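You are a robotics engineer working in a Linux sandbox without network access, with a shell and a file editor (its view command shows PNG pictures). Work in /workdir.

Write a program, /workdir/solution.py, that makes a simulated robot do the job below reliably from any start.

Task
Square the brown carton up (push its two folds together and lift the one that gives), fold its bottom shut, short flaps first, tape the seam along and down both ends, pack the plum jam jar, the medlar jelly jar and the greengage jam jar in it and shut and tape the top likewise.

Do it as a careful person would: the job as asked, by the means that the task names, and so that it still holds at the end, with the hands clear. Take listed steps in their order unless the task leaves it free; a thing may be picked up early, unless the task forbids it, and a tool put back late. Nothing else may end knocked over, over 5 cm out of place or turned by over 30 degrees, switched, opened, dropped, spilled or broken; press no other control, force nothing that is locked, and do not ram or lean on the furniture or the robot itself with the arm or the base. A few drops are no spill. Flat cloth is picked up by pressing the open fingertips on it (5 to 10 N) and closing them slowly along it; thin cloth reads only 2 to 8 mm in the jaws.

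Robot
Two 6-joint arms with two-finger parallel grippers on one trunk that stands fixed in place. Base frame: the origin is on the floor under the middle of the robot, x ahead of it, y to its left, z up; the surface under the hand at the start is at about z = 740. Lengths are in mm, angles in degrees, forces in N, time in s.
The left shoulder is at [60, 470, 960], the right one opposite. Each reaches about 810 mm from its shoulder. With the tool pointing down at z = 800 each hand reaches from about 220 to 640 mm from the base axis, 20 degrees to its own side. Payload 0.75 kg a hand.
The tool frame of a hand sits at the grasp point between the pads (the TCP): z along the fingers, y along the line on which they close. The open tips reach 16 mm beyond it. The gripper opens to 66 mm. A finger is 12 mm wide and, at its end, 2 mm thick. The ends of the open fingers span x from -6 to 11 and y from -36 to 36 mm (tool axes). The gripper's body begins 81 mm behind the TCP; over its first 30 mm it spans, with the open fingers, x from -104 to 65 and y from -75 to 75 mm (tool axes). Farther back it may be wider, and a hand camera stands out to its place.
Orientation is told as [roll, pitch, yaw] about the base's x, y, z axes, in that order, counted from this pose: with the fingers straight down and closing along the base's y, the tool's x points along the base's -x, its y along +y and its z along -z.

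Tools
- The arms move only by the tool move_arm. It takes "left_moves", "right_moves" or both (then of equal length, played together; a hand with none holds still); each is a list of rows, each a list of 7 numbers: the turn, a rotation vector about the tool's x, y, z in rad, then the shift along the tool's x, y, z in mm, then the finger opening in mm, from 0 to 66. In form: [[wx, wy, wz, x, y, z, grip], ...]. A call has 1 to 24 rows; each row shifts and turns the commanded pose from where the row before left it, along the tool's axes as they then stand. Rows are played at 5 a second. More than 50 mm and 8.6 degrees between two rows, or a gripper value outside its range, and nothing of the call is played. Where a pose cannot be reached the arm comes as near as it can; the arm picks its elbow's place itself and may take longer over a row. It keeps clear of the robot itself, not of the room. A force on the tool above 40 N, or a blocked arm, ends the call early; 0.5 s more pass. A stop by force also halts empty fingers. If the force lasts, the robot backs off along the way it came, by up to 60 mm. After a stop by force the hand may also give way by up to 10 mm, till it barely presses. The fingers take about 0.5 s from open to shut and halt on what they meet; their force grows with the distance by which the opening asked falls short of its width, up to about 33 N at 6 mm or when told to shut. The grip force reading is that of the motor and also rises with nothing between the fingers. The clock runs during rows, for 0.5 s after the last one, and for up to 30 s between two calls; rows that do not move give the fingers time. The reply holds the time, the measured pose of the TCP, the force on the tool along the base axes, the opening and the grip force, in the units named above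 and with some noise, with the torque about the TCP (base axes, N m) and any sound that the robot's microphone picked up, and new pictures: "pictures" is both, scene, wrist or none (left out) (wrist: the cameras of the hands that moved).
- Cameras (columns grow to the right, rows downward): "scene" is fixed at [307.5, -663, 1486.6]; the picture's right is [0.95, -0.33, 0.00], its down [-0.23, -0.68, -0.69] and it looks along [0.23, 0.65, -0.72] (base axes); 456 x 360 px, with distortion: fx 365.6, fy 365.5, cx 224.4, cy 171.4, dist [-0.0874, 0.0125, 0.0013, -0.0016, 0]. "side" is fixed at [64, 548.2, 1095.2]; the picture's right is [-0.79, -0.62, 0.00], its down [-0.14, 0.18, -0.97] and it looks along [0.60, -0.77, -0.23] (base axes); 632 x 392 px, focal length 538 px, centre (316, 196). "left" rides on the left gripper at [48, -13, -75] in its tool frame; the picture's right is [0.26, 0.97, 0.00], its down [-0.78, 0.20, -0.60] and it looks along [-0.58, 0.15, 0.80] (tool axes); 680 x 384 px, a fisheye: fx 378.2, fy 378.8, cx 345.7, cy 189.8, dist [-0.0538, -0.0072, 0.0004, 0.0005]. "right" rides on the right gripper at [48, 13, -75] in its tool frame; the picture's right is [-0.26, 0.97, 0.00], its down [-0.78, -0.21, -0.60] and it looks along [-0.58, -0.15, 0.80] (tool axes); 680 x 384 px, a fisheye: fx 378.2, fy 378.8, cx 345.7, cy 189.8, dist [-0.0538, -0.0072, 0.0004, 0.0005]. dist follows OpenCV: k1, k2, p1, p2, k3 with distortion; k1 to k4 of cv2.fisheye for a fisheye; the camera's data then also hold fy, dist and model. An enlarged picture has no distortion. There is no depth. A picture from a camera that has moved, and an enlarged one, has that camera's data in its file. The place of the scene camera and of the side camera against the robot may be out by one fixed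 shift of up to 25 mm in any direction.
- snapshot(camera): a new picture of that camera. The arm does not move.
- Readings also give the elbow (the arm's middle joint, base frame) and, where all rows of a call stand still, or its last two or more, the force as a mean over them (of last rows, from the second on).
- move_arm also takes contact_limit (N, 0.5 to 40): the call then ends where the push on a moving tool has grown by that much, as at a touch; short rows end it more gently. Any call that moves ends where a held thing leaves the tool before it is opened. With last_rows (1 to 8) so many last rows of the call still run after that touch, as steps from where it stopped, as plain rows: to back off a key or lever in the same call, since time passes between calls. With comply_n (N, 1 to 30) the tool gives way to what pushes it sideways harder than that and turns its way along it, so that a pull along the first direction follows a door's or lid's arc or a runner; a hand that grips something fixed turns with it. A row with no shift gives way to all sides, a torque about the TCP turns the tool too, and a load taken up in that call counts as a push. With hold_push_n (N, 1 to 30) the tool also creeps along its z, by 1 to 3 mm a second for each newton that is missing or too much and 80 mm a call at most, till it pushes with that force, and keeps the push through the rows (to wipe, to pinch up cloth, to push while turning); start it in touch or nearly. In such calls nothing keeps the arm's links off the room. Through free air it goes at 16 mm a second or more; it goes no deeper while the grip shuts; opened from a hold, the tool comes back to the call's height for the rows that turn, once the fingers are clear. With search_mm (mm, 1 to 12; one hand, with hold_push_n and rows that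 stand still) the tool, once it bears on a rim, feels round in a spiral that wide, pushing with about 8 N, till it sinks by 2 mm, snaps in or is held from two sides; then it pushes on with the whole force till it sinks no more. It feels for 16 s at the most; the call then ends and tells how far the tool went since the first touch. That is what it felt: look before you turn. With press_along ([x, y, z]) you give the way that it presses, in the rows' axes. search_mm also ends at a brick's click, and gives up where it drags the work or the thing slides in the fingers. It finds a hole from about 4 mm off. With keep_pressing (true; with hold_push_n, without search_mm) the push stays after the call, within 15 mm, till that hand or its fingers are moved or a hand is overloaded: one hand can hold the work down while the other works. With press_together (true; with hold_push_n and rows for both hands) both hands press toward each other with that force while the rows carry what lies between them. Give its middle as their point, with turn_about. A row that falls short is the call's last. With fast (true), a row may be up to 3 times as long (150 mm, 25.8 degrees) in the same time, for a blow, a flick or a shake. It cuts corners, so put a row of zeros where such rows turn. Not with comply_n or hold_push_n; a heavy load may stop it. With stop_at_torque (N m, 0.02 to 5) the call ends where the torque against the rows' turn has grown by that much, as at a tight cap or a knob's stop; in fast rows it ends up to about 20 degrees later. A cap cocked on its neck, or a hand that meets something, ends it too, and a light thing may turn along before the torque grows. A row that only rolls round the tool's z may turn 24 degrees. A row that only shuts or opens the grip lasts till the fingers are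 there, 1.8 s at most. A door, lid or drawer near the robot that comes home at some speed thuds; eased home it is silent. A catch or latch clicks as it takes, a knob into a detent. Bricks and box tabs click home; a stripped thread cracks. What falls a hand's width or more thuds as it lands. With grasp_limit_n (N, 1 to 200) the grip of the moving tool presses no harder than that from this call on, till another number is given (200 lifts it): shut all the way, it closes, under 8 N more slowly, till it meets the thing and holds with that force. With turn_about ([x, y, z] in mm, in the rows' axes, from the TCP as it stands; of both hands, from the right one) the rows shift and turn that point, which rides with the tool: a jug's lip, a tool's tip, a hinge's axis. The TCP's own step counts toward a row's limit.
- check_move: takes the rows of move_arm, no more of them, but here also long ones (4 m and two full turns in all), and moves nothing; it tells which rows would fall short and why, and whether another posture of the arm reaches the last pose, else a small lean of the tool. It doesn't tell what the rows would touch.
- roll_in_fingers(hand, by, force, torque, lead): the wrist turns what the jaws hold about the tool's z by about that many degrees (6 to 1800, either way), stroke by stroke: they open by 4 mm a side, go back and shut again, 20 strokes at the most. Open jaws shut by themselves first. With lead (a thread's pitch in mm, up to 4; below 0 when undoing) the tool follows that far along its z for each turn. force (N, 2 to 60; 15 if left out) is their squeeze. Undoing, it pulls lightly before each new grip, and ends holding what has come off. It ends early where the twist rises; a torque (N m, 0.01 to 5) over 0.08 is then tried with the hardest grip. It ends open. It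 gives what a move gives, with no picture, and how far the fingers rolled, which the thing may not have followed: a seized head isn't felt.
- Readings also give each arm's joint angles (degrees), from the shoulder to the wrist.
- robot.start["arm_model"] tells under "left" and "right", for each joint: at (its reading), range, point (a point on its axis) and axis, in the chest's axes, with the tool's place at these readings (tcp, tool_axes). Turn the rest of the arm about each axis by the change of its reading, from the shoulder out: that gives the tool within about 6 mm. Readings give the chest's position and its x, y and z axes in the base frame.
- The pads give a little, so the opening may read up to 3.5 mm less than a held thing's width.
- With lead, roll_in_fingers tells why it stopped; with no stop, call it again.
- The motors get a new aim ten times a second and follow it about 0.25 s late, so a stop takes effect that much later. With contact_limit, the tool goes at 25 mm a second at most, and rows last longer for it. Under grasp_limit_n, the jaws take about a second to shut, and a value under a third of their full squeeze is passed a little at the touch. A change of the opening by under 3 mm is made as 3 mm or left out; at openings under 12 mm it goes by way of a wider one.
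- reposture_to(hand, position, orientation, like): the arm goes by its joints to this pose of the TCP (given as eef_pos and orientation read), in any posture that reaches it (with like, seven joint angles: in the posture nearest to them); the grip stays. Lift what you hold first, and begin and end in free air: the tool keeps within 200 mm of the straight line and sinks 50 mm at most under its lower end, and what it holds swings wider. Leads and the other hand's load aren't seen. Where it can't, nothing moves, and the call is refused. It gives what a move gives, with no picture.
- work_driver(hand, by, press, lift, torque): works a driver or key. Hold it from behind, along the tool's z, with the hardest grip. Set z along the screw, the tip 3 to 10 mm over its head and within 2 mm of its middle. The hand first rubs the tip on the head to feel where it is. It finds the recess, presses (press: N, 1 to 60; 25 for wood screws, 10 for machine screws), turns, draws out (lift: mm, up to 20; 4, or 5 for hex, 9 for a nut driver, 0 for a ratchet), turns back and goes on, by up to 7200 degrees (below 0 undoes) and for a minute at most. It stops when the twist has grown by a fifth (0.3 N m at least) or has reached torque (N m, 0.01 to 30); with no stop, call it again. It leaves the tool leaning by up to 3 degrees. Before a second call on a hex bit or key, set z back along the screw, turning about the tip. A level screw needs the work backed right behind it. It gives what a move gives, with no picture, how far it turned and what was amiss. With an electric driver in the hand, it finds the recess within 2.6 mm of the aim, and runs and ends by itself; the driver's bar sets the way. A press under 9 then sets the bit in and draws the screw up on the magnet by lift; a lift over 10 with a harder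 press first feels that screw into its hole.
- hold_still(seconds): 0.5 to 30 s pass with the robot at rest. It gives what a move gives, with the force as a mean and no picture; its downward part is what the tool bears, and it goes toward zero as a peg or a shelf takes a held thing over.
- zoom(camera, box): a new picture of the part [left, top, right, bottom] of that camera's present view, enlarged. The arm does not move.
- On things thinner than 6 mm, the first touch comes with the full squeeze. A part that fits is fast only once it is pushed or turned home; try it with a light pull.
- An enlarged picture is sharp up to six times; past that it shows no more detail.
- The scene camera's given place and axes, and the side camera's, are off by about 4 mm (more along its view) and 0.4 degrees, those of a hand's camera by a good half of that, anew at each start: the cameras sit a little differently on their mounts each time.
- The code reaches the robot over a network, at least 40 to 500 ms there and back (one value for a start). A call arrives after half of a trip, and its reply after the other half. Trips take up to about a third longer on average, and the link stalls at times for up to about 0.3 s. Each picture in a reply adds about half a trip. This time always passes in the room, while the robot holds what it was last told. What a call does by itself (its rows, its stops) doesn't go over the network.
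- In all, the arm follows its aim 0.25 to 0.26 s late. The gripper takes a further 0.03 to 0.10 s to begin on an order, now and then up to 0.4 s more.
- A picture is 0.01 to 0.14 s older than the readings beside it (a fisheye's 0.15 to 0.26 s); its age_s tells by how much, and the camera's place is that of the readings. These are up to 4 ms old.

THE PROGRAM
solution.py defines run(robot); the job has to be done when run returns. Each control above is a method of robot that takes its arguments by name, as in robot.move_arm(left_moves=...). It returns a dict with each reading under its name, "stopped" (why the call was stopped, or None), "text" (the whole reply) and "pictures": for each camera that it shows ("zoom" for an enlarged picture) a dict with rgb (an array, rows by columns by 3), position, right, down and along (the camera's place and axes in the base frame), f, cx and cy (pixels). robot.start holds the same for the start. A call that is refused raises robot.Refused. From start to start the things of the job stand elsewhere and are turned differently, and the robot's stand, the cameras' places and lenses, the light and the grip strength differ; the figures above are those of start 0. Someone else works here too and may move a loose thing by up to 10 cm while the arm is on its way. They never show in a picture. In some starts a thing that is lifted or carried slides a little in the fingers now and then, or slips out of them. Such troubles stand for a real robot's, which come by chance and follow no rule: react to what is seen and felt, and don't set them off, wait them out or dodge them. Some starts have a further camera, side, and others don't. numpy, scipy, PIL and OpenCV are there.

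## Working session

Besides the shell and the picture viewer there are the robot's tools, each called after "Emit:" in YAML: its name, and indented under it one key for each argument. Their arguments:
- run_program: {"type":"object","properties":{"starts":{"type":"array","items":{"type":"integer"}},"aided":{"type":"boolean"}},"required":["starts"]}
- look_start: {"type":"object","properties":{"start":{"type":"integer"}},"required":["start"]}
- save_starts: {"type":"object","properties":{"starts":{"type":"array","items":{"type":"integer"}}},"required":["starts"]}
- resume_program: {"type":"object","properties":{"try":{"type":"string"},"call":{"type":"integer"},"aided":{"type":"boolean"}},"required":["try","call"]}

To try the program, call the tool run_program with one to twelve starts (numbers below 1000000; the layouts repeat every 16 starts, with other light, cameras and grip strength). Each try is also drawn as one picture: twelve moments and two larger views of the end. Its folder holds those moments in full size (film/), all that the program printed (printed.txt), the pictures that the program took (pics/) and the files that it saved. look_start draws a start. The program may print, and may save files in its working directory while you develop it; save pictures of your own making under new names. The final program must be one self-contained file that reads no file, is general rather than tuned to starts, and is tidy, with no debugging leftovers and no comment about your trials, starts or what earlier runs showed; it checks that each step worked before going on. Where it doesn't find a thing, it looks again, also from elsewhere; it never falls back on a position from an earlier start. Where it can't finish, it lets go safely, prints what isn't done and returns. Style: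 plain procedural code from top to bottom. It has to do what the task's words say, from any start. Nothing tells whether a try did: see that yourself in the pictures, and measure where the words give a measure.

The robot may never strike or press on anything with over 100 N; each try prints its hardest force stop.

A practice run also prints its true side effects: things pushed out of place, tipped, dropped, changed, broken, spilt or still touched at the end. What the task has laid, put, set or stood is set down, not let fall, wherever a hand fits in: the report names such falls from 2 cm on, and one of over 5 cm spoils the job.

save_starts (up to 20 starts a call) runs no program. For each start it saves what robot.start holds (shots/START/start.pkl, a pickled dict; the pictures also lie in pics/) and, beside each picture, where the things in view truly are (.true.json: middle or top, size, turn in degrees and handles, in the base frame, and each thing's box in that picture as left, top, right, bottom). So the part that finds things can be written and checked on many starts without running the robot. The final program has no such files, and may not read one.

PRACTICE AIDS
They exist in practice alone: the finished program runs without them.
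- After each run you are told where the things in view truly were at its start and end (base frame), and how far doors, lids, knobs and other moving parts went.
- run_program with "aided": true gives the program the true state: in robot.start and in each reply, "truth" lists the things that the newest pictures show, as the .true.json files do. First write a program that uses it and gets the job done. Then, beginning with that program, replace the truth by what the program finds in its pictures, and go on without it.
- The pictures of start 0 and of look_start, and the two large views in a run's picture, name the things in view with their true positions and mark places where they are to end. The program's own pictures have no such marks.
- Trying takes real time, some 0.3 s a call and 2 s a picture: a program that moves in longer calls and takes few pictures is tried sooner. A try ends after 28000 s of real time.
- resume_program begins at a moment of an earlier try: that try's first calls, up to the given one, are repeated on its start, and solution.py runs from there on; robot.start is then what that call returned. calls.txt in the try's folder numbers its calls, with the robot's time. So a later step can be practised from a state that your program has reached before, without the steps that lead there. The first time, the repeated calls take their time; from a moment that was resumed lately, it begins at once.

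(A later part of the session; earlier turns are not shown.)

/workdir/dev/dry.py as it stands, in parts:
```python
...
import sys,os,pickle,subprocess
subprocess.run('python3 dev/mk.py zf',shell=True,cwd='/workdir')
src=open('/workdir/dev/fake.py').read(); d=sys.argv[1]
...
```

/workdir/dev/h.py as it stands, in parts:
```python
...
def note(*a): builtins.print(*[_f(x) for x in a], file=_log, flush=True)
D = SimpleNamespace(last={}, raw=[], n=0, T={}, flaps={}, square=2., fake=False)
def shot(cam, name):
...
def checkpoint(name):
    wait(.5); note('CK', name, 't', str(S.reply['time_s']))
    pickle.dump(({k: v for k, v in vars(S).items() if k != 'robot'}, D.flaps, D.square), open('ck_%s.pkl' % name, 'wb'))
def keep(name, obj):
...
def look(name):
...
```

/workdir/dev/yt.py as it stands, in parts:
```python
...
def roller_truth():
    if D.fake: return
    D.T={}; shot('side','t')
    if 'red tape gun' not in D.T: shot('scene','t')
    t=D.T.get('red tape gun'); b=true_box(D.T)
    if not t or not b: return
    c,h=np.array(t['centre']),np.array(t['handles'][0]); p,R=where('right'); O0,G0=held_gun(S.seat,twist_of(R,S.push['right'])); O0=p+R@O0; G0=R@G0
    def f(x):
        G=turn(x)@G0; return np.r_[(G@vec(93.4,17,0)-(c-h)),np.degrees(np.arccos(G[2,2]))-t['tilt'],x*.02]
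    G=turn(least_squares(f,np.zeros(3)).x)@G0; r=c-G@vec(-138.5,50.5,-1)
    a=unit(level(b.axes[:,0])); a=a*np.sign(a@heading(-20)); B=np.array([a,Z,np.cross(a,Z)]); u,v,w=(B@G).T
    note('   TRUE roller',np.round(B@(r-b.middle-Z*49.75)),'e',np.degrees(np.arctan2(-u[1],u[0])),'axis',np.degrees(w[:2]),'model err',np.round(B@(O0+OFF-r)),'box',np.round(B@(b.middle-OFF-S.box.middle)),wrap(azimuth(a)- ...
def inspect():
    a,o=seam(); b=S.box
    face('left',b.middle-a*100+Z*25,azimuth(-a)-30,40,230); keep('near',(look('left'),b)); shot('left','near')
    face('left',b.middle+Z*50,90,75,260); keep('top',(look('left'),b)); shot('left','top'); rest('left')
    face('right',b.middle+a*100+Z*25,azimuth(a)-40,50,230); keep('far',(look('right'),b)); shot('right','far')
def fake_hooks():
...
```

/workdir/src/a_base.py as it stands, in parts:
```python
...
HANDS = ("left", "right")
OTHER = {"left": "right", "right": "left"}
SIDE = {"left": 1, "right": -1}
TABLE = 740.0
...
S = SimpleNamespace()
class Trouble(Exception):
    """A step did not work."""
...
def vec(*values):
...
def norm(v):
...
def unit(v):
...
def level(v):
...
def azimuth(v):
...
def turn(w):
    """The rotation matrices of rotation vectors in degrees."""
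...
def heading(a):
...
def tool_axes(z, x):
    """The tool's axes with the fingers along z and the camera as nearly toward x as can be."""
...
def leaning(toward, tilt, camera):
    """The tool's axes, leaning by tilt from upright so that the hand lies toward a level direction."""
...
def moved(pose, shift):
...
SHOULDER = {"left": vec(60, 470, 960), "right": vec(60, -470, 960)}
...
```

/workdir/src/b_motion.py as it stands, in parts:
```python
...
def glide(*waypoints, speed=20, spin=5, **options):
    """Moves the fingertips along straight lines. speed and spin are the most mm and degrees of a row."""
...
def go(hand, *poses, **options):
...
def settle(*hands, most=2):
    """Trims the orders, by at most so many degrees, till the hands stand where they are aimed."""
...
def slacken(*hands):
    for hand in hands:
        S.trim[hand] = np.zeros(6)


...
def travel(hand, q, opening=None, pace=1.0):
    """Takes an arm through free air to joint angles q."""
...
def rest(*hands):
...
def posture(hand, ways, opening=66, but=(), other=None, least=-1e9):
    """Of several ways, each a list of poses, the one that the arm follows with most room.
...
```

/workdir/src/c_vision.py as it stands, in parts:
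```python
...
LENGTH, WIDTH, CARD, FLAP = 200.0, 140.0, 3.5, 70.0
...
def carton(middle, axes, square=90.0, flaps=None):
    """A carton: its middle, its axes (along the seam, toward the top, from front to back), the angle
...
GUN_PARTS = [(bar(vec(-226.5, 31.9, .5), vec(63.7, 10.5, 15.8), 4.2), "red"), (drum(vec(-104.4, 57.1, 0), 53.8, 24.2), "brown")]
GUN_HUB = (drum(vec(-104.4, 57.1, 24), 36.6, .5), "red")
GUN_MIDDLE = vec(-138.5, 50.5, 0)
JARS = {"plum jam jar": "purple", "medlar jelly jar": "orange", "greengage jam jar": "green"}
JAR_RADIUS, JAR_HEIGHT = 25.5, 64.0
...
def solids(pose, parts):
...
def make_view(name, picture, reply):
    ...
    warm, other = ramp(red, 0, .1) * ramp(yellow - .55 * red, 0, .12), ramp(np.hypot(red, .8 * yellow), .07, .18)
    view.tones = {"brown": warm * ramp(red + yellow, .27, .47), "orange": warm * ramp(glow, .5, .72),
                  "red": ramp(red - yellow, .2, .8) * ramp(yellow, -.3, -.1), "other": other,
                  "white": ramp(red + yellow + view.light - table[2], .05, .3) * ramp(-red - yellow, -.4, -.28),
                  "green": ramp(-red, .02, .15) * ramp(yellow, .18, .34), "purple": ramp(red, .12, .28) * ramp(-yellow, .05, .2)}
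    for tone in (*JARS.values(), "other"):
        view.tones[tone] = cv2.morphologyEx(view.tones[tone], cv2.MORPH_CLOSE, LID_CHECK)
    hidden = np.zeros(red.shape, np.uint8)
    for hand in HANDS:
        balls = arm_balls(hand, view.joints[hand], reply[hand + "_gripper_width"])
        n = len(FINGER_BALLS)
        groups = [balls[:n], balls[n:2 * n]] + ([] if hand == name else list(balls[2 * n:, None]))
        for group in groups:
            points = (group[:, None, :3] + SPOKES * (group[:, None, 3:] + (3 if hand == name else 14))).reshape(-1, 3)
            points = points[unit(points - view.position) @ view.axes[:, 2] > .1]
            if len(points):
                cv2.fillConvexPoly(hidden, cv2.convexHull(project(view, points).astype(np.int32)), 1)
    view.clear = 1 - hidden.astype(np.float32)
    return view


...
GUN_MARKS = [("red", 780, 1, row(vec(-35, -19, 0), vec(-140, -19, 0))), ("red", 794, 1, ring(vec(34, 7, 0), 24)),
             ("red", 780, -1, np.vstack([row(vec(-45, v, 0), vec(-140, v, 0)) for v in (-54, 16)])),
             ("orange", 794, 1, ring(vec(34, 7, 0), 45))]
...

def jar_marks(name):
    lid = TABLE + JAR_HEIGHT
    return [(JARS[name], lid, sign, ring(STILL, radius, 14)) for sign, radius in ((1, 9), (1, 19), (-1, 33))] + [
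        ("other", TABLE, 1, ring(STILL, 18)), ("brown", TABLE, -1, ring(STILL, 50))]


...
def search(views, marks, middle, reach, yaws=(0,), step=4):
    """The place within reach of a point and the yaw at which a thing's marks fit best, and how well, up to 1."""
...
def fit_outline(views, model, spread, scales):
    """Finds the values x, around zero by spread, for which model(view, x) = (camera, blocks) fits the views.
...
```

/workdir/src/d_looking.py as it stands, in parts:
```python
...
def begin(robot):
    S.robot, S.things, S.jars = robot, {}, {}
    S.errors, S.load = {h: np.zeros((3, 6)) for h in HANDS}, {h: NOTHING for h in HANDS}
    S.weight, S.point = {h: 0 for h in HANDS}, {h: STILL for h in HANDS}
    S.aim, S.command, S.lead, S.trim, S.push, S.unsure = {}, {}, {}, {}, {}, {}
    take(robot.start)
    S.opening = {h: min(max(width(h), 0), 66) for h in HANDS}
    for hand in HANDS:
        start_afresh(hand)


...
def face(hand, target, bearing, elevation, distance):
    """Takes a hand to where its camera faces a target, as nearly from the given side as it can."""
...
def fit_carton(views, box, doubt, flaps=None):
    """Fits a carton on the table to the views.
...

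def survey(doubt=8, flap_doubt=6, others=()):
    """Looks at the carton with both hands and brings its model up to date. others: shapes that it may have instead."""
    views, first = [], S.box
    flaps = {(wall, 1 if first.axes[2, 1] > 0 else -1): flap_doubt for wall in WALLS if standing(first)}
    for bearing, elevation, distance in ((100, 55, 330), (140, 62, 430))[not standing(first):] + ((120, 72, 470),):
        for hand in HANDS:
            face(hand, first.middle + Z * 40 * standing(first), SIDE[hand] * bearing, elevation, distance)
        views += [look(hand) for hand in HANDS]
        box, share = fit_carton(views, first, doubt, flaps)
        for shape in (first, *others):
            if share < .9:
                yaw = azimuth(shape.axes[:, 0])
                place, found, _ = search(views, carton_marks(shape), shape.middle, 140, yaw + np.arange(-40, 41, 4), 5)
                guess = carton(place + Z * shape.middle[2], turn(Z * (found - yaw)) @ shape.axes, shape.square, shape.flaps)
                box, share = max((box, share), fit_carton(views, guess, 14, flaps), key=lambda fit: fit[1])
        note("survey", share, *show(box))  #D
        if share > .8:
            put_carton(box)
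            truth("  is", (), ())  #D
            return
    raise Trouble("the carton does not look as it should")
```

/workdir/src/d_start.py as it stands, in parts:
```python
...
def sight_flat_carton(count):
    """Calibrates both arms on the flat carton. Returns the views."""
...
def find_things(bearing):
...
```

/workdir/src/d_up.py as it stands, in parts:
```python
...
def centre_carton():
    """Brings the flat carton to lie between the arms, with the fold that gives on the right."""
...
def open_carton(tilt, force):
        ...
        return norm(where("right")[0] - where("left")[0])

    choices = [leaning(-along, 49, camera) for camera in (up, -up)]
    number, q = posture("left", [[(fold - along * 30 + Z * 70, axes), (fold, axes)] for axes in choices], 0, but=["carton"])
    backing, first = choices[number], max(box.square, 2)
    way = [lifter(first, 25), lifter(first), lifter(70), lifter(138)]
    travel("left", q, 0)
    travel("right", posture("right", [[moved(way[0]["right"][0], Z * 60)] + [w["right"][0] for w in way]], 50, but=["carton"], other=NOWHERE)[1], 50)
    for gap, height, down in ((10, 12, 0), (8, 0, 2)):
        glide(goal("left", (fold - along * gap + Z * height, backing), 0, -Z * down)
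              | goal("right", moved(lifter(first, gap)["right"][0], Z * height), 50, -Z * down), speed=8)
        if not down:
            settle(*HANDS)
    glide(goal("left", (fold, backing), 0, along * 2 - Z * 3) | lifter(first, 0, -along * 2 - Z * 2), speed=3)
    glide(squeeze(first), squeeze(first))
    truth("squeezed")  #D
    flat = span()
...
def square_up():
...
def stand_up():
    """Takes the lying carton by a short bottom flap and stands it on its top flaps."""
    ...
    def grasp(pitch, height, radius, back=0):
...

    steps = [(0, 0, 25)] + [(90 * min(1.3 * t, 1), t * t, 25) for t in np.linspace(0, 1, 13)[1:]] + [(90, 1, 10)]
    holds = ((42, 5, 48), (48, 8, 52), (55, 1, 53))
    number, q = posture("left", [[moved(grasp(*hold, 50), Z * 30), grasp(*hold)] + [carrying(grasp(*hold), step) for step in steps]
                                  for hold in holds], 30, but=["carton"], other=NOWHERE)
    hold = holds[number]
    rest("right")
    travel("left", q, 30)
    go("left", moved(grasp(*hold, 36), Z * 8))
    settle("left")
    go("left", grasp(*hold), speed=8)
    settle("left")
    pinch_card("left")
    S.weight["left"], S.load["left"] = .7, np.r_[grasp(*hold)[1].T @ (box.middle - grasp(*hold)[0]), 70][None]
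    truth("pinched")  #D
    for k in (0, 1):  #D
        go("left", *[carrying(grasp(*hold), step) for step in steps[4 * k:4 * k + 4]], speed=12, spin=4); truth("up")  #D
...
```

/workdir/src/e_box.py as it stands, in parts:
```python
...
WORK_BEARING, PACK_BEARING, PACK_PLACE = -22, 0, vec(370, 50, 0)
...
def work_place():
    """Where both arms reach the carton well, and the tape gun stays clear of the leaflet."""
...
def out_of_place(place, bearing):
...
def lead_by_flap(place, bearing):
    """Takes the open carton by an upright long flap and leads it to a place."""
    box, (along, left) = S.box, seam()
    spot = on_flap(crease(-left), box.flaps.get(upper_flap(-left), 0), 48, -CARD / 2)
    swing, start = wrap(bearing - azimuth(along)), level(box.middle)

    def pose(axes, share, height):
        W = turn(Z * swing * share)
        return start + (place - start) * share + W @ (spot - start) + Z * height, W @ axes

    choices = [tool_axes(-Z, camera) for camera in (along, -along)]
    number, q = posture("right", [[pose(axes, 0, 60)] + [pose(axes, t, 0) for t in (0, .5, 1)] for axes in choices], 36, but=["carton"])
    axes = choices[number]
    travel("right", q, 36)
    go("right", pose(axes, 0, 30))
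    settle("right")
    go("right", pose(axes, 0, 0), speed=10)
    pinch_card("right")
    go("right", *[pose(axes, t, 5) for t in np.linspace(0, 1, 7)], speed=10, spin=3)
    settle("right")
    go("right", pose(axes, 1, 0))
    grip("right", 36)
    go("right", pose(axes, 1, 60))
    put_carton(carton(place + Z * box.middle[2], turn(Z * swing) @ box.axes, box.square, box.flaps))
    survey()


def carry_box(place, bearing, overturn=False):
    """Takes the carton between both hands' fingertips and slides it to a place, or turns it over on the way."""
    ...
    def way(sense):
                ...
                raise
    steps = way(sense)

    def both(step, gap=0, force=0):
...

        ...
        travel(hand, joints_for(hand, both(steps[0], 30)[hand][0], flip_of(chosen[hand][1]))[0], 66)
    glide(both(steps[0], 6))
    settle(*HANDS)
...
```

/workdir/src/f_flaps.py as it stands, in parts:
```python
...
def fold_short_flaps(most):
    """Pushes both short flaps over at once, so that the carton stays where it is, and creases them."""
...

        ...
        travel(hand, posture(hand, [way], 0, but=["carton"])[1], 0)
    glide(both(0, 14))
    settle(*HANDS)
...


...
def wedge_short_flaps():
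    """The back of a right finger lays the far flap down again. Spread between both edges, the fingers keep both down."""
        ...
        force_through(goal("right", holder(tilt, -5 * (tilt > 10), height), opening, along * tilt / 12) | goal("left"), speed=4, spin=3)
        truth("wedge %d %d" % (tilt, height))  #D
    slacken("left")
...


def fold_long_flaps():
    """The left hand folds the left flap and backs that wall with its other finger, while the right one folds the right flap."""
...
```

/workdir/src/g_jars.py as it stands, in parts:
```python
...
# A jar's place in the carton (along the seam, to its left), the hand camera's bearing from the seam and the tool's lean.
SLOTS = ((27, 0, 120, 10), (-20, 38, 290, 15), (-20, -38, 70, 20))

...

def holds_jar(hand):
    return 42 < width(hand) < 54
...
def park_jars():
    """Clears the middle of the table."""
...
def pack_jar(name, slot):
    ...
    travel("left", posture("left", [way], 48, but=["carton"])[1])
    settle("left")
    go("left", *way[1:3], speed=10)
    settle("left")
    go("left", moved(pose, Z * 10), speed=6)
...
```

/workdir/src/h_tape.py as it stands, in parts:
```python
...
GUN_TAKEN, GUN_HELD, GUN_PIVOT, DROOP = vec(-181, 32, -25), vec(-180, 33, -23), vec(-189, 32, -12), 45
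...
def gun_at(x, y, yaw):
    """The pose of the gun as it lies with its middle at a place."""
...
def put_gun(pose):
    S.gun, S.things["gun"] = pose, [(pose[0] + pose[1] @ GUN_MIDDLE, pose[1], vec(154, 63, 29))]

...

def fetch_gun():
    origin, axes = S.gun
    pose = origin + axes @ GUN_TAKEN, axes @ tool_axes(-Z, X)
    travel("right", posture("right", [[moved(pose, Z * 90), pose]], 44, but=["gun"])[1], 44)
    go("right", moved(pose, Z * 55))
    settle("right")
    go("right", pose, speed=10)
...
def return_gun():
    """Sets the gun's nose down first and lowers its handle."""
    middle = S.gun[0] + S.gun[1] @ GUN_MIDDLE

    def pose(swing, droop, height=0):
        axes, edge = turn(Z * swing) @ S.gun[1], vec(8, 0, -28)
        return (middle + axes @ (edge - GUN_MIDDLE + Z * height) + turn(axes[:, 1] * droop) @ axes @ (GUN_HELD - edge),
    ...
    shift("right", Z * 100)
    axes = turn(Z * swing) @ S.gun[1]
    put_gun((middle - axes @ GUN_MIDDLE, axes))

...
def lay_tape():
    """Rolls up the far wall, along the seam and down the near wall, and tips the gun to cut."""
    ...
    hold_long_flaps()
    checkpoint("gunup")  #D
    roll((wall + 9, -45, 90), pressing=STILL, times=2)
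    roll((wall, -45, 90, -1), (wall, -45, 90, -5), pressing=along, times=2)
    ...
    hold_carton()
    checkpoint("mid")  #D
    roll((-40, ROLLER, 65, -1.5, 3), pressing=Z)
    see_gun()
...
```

```bash
cd /workdir; python3 - <<'E'
def sub(f,*pairs):
    s=open(f).read()
    for a,b in pairs:
        assert a in s,(f,a); s=s.replace(a,b,1)
    open(f,'w').write(s)
sub('src/d_up.py',('''    for hand in HANDS:
        if hand not in spots:
            rest(hand)
            continue
        outward = unit(level(SHOULDER[hand] - box.middle))
        choices = [leaning(outward, 9, heading(camera)) for camera in range(0, 360, 30)]
''','''    rest(OTHER[next(iter(spots))])
    for hand in spots:
        outward = unit(level(SHOULDER[hand] - box.middle))
        choices = [leaning(outward, 9, heading(camera * -SIDE[hand])) for camera in range(0, 181, 30)]
'''),
('''    for gap, height, down in ((10, 12, 0), (8, 0, 2)):''','''    recheck(*HANDS)
    for gap, height, down in ((10, 12, 0), (8, 0, 2)):'''),
('''    go("left", moved(grasp(*hold, 36), Z * 8))''','''    recheck("left")
    go("left", moved(grasp(*hold, 36), Z * 8))'''))
sub('src/d_looking.py',('def survey(doubt=8, flap_doubt=6, others=()):','def survey(doubt=8, flap_doubt=6, others=(), hands=HANDS):'),
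('''        for hand in HANDS:
            face(hand, first.middle''','''        for hand in hands:
            face(hand, first.middle'''),('views += [look(hand) for hand in HANDS]','views += [look(hand) for hand in hands]'),
('''    raise Trouble("the carton does not look as it should")
''','''    raise Trouble("the carton does not look as it should")


def recheck(*hands):
    """A last look before the hands touch the carton."""
    box, share = fit_carton([look(hand) for hand in hands], S.box, 6)
    note("recheck", sys._getframe(1).f_code.co_name, share, box.middle - S.box.middle)  #D
'''))
sub('src/e_box.py',('''    go("right", pose(axes, 0, 30))''','''    recheck("right")
    go("right", pose(axes, 0, 30))'''),
('''    glide(both(steps[0], 6))''','''    recheck(*HANDS)
    glide(both(steps[0], 6))'''))
sub('src/f_flaps.py',('''    glide(both(0, 14))''','''    recheck(*HANDS)
    glide(both(0, 14))'''))
sub('src/g_jars.py',('SLOTS = ((27, 0, 120, 10), (-20, 38, 290, 15), (-20, -38, 70, 20))','SLOTS = ((-20, 38, 290, 15), (27, 0, 120, 10), (-20, -38, 70, 20))'),
('''    settle("left")
    go("left", *way[1:3], speed=10)''','''    settle("left")
    recheck("right")
    go("left", *way[1:3], speed=10)'''))
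s=open('src/g_jars.py').read().rstrip('\n')+'''


def packed_jars():
    """The jars whose lids show in the carton from above."""
    face("left", S.box.middle, 60, 85, 330)
    views, inside = [look("left")], []
    for name in JARS:
        place, _, score = search(views, jar_marks(name, 2 * CARD)[:3], S.box.middle, 110, step=3)
        note(name, "inside", (place - S.box.middle) @ S.box.axes, score)  #D
        if score > .3 and (np.abs((place - level(S.box.middle)) @ S.box.axes) < vec(LENGTH / 2, 50, WIDTH / 2)).all():
            inside.append(name)
    return inside


def pack_jars():
    face("right", S.box.middle, -100, 45, 470)
    for name, slot in zip(JARS, SLOTS):
        pack_jar(name, slot)
    if len(packed_jars()) < len(JARS):
        raise Trouble("not all jars are in the carton")
'''
open('src/g_jars.py','w').write(s)
sub('src/c_vision.py',('''def jar_marks(name):
    lid = TABLE + JAR_HEIGHT''','''def jar_marks(name, floor=0):
    lid = TABLE + floor + JAR_HEIGHT'''))
sub('src/h_tape.py',('''def fetch_gun():
    origin, axes = S.gun
    pose = origin + axes @ GUN_TAKEN, axes @ tool_axes(-Z, X)
    travel("right", posture("right", [[moved(pose, Z * 90), pose]], 44, but=["gun"])[1], 44)
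    go("right", moved(pose, Z * 55))
''','''def fit_gun(views, place, yaw):
    def model(view, x):
        return view, solids(gun_at(*vec(*place[:2], yaw) + x), GUN_PARTS + [GUN_HUB])

    x, _, share = fit_outline(views, model, vec(8, 8, 3), (16, 10, 6, 4, 2.5, 1.5))
    note("gun", vec(*place[:2], yaw) + x, x, share, D.last.get("red tape gun", {}).get("centre"), D.last.get("red tape gun", {}).get("yaw"))  #D
    return gun_at(*vec(*place[:2], yaw) + x), share


def gun_middle(pose):
    return pose[0] + pose[1] @ GUN_MIDDLE


def locate_gun():
    views, thought = [], gun_middle(S.gun)
    for bearing, distance, reach in ((150, 320, 130), (200, 420, 200), (110, 480, 300)):
        face("right", thought, bearing, 72, distance)
        views.append(look("right"))
        place, yaw, score = search(views, GUN_MARKS, thought, reach, range(0, 360, 4))
        pose, share = fit_gun(views, place, yaw)
        if score > .3 and share > .6:
            if S.gun_home is None or norm(gun_middle(pose) - thought) > 40:
                S.gun_home = pose
            put_gun(pose)
            return
    raise Trouble("the tape gun is not to be seen")


def gun_grasp():
    return S.gun[0] + S.gun[1] @ GUN_TAKEN, S.gun[1] @ tool_axes(-Z, X)


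def fetch_gun():
    locate_gun()
    travel("right", posture("right", [[moved(gun_grasp(), Z * 90), gun_grasp()]], 44, but=["gun"])[1], 44)
    fit_gun([look("right")], gun_middle(S.gun), azimuth(S.gun[1][:, 0]))
    pose = gun_grasp()
    go("right", moved(pose, Z * 55))
'''),
('''    middle = S.gun[0] + S.gun[1] @ GUN_MIDDLE
''','''    middle = gun_middle(S.gun_home)
'''),('axes, edge = turn(Z * swing) @ S.gun[1]','axes, edge = turn(Z * swing) @ S.gun_home[1]'),('    axes = turn(Z * swing) @ S.gun[1]\n','    axes = turn(Z * swing) @ S.gun_home[1]\n'),
('(pose[0] + pose[1] @ GUN_MIDDLE, pose[1], vec(154','(gun_middle(pose), pose[1], vec(154'),
('    checkpoint("gunup")  #D\n',''),('    checkpoint("mid")  #D\n',''))
sub('src/d_looking.py',('S.robot, S.things, S.jars = robot, {}, {}','S.robot, S.things, S.jars, S.gun_home = robot, {}, {}, None'))
sub('dev/yt.py',('''    face('left',b.middle-a*100+Z*25,azimuth(-a)-30,40,230); keep('near',(look('left'),b)); shot('left','near')
    face('left',b.middle+Z*50,90,75,260); keep('top',(look('left'),b)); shot('left','top'); rest('left')
    face('right',b.middle+a*100+Z*25,azimuth(a)-40,50,230); keep('far',(look('right'),b)); shot('right','far')''',
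'''    rest('right'); face('left',b.middle-a*100+Z*25,azimuth(-a)-30,40,230); look('left')
    face('left',b.middle+Z*50,90,75,260); look('left'); rest('left')
    face('right',b.middle+a*100+Z*25,azimuth(a)-40,50,230); look('right')'''),
("    D.T={}; shot('side','t')\n","    return\n    D.T={}; shot('side','t')\n"))
E
cat > dev/z3.py <<'E'
def shut(k):
    fold_short_flaps(105); wedge_short_flaps(); fold_long_flaps(); survey(8,12); checkpoint('shut'+k)
def tape(k):
    fetch_gun(); lay_tape(); return_gun(); survey(); inspect(); checkpoint('taped'+k)
def s1(): find_things(0); park_jars(); centre_carton(); sight_flat_carton(8); checkpoint('flat')
def s2(): square_up(); checkpoint('square')
def s3():
    stand_up()
    if out_of_place(work_place(),WORK_BEARING): lead_by_flap(work_place(),WORK_BEARING)
    checkpoint('stands')
def s6(): carry_box(PACK_PLACE,PACK_BEARING,True); survey(); checkpoint('upright')
def s7(): pack_jars(); carry_box(work_place(),WORK_BEARING); survey(); checkpoint('packed')
STEPS=dict(start=s1,flat=s2,square=s3,stands=lambda:shut('1'),shut1=lambda:tape('1'),taped1=s6,upright=s7,packed=lambda:shut('2'),shut2=lambda:tape('2'))
def experiment():
    names=list(STEPS)
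    for n in names[names.index(getattr(S,'ck','start')):]: STEPS[n]()
    rest(*HANDS)
E
sed -i "s/    wait(.5); note('CK', name/    S.ck=name; wait(.5); note('CK', name/" dev/h.py
sed -i 's/        truth("wedge %d %d" % (tilt, height))  #D//' src/f_flaps.py; sed -i '/^$/N;/^\n    slacken("left")/D' src/f_flaps.py
cat > dev/zf.py <<'E'
def experiment():
    park_jars(); centre_carton(); square_up(); stand_up(); S.box.middle+=vec(20,30,0); lead_by_flap(work_place(),WORK_BEARING)
    for k in (0,1):
        fold_short_flaps(105); wedge_short_flaps(); fold_long_flaps(); fetch_gun(); lay_tape(); return_gun(); inspect()
        if k==0: carry_box(PACK_PLACE,PACK_BEARING,True); pack_jars(); carry_box(work_place(),WORK_BEARING)
E
python3 - <<'E'
s=open('/workdir/dev/dry.py').read()
s=s.replace("mk.py zf","mk.py yt,zf").replace("def holds_jar","def recheck(*h): pass\ndef packed_jars(): return JARS\ndef fit_gun(v,p,y): return S.gun,1\ndef locate_gun(): S.gun_home=S.gun_home or S.gun\ndef holds_jar")
open('/workdir/dev/dry.py','w').write(s)
E
for s in 0 6 13 14; do echo "# $s"; python3 dev/dry.py 063_start$s 2>&1 | cut -c1-200 | grep -v -E "span|calibrated|pinch|parking|slots|held 15|^$|lag \(|^plum jam jar:"; done
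```

```text
# 0
Traceback (most recent call last):
  File "solution.py", line 1891, in run
  File "/workdir/dev/dry.py", line 17, in experiment
    def experiment(): find_things(0); _ex()
                                      ~~~^^
  File "solution.py", line 1920, in experiment
  File "solution.py", line 1387, in fold_short_flaps
  File "solution.py", line 478, in posture
Trouble: the right arm cannot reach
greengage jam jar held 35 0 (-0 0 0)
# 6
HIT l carton:-1 r carton:-4 force_through(*map(both, np.linspace(0, most, 11)), both(mos
HIT l carton:-9 r carton:-7 force_through(*map(both, np.linspace(0, most, 11)), both(mos
HIT l carton:-9 r carton:-7 force_through(*map(both, np.linspace(0, most, 11)), both(mos
HIT l carton:-9 r carton:-7 force_through(*map(both, np.linspace(0, most, 11)), both(mos
HIT r carton:-4 force_through(both(94))
HIT r carton:-5 force_through(*[goal("right", pusher(min(angle, 90), 1.5)) |
HIT r carton:-5 force_through(*[goal("right", pusher(min(angle, 90), 1.5)) |
HIT r carton:-5 force_through(*[goal("right", pusher(min(angle, 90), 1.5)) |
posture right 9.2 0 (27 17.7 78 38 51 -57)
posture left 21 0 (48 31 69 32 53 127)
HIT r fixed:-11 glide(*[roller_at(*step) for step in steps], speed=4, spin=2
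HIT r fixed:-9 glide(*[roller_at(*step) for step in steps], speed=4, spin=2
HIT r fixed:-2 glide(*[roller_at(*step) for step in steps], speed=4, spin=2
HIT r fixed:-2 glide(*[roller_at(*step) for step in steps], speed=4, spin=2
posture right 4 0 (-6.9 16.8 89 2.4 72 171)
HIT r carton:-8 glide(both(step, 0, 10), speed=10, spin=4)
HIT r carton:-16 glide(both(step, 0, 10), speed=10, spin=4)
HIT r carton:-19 glide(both(step, 0, 10), speed=10, spin=4)
HIT r carton:-19 glide(both(step, 0, 10), speed=10, spin=4)
HIT r carton:-17 glide(both(step, 0, 10), speed=10, spin=4)
HIT r carton:-25 glide(both(step, 0, 10), speed=10, spin=4)
HIT r carton:-39 glide(both(step, 0, 10), speed=10, spin=4)
HIT r carton:-33 glide(both((end - Z * 2, *last), 0, 10), speed=3)
HIT r carton:-38 glide(both((end, *last)), both((end + Z * 5, *last), 30), sp
medlar jelly jar held 10 0 (0 -0 0)
greengage jam jar held 20 0 (0 0 0)
HIT l carton:-13 glide(both(step, 0, 10), speed=10, spin=4)
HIT l carton:-26 glide(both(step, 0, 10), speed=10, spin=4)
HIT l carton:-26 glide(both(step, 0, 10), speed=10, spin=4)
HIT l carton:-26 glide(both(step, 0, 10), speed=10, spin=4)
HIT l carton:-28 glide(both(step, 0, 10), speed=10, spin=4)
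HIT l carton:-38 glide(both(step, 0, 10), speed=10, spin=4)
HIT l carton:-38 glide(both((end - Z * 2, *last), 0, 10), speed=3)
HIT l carton:-38 glide(both((end, *last)), both((end + Z * 5, *last), 30), sp
HIT l carton:-1 r carton:-4 force_through(*map(both, np.linspace(0, most, 11)), both(mos
HIT l carton:-9 r carton:-7 force_through(*map(both, np.linspace(0, most, 11)), both(mos
HIT l carton:-9 r carton:-7 force_through(*map(both, np.linspace(0, most, 11)), both(mos
HIT l carton:-9 r carton:-7 force_through(*map(both, np.linspace(0, most, 11)), both(mos
HIT r carton:-4 force_through(both(94))
HIT r carton:-5 force_through(*[goal("right", pusher(min(angle, 90), 1.5)) |
HIT r carton:-5 force_through(*[goal("right", pusher(min(angle, 90), 1.5)) |
HIT r carton:-5 force_through(*[goal("right", pusher(min(angle, 90), 1.5)) |
posture right 24 0 (-8.1 15 112 2.4 51 170)
posture right -21 0 (27 20 87 45 42 -67)
posture left 21 0 (48 35 76 37 44 119)
HIT r fixed:-11 glide(*[roller_at(*step) for step in steps], speed=4, spin=2
HIT r fixed:-9 glide(*[roller_at(*step) for step in steps], speed=4, spin=2
HIT r fixed:-2 glide(*[roller_at(*step) for step in steps], speed=4, spin=2
HIT r fixed:-2 glide(*[roller_at(*step) for step in steps], speed=4, spin=2
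posture right 3.9 0 (-6.9 16.8 89 2.4 72 171)
# 13
Traceback (most recent call last):
  File "solution.py", line 1891, in run
  File "/workdir/dev/dry.py", line 17, in experiment
    def experiment(): find_things(0); _ex()
                                      ~~~^^
  File "solution.py", line 1920, in experiment
  File "solution.py", line 1387, in fold_short_flaps
  File "solution.py", line 478, in posture
Trouble: the right arm cannot reach
greengage jam jar held 25 0 (-0 0 0)
# 14
Traceback (most recent call last):
  File "solution.py", line 1891, in run
  File "/workdir/dev/dry.py", line 17, in experiment
    def experiment(): find_things(0); _ex()
                                      ~~~^^
  File "solution.py", line 1920, in experiment
  File "solution.py", line 1387, in fold_short_flaps
  File "solution.py", line 478, in posture
Trouble: the right arm cannot reach
```

```bash
cd /workdir && ls src dev && wc -l src/*.py
```

```text
dev:
dry.py
e1.py
e10.py
e11.py
e12.py
e13.py
e14.py
e15.py
e16.py
e17.py
e2.py
e3.py
e4.py
e5.py
e6.py
e6b.py
e7.py
e8.py
e9.py
fake.py
h.py
last.sh
lib.py
lib0.py
mk.py
mont.py
off.py
ortho.py
show.sh
vis.py
x1.py
x10.py
x11.py
x12.py
x13.py
x14.py
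x15.py
x16.py
x2.py
x3.py
x4.py
x5.py
x6.py
x7.py
x8.py
x9.py
xb.py
xg.py
xr.py
y1.py
y2.py
y3.py
y4.py
yt.py
z1.py
z2.py
z3.py
zf.py

src:
a_base.py
b_motion.py
c_vision.py
d_looking.py
d_start.py
d_up.py
e_box.py
f_flaps.py
g_jars.py
h_tape.py
  202 src/a_base.py
  288 src/b_motion.py
  402 src/c_vision.py
   96 src/d_looking.py
   91 src/d_start.py
  175 src/d_up.py
  111 src/e_box.py
   87 src/f_flaps.py
  149 src/g_jars.py
  224 src/h_tape.py
 1825 total
```

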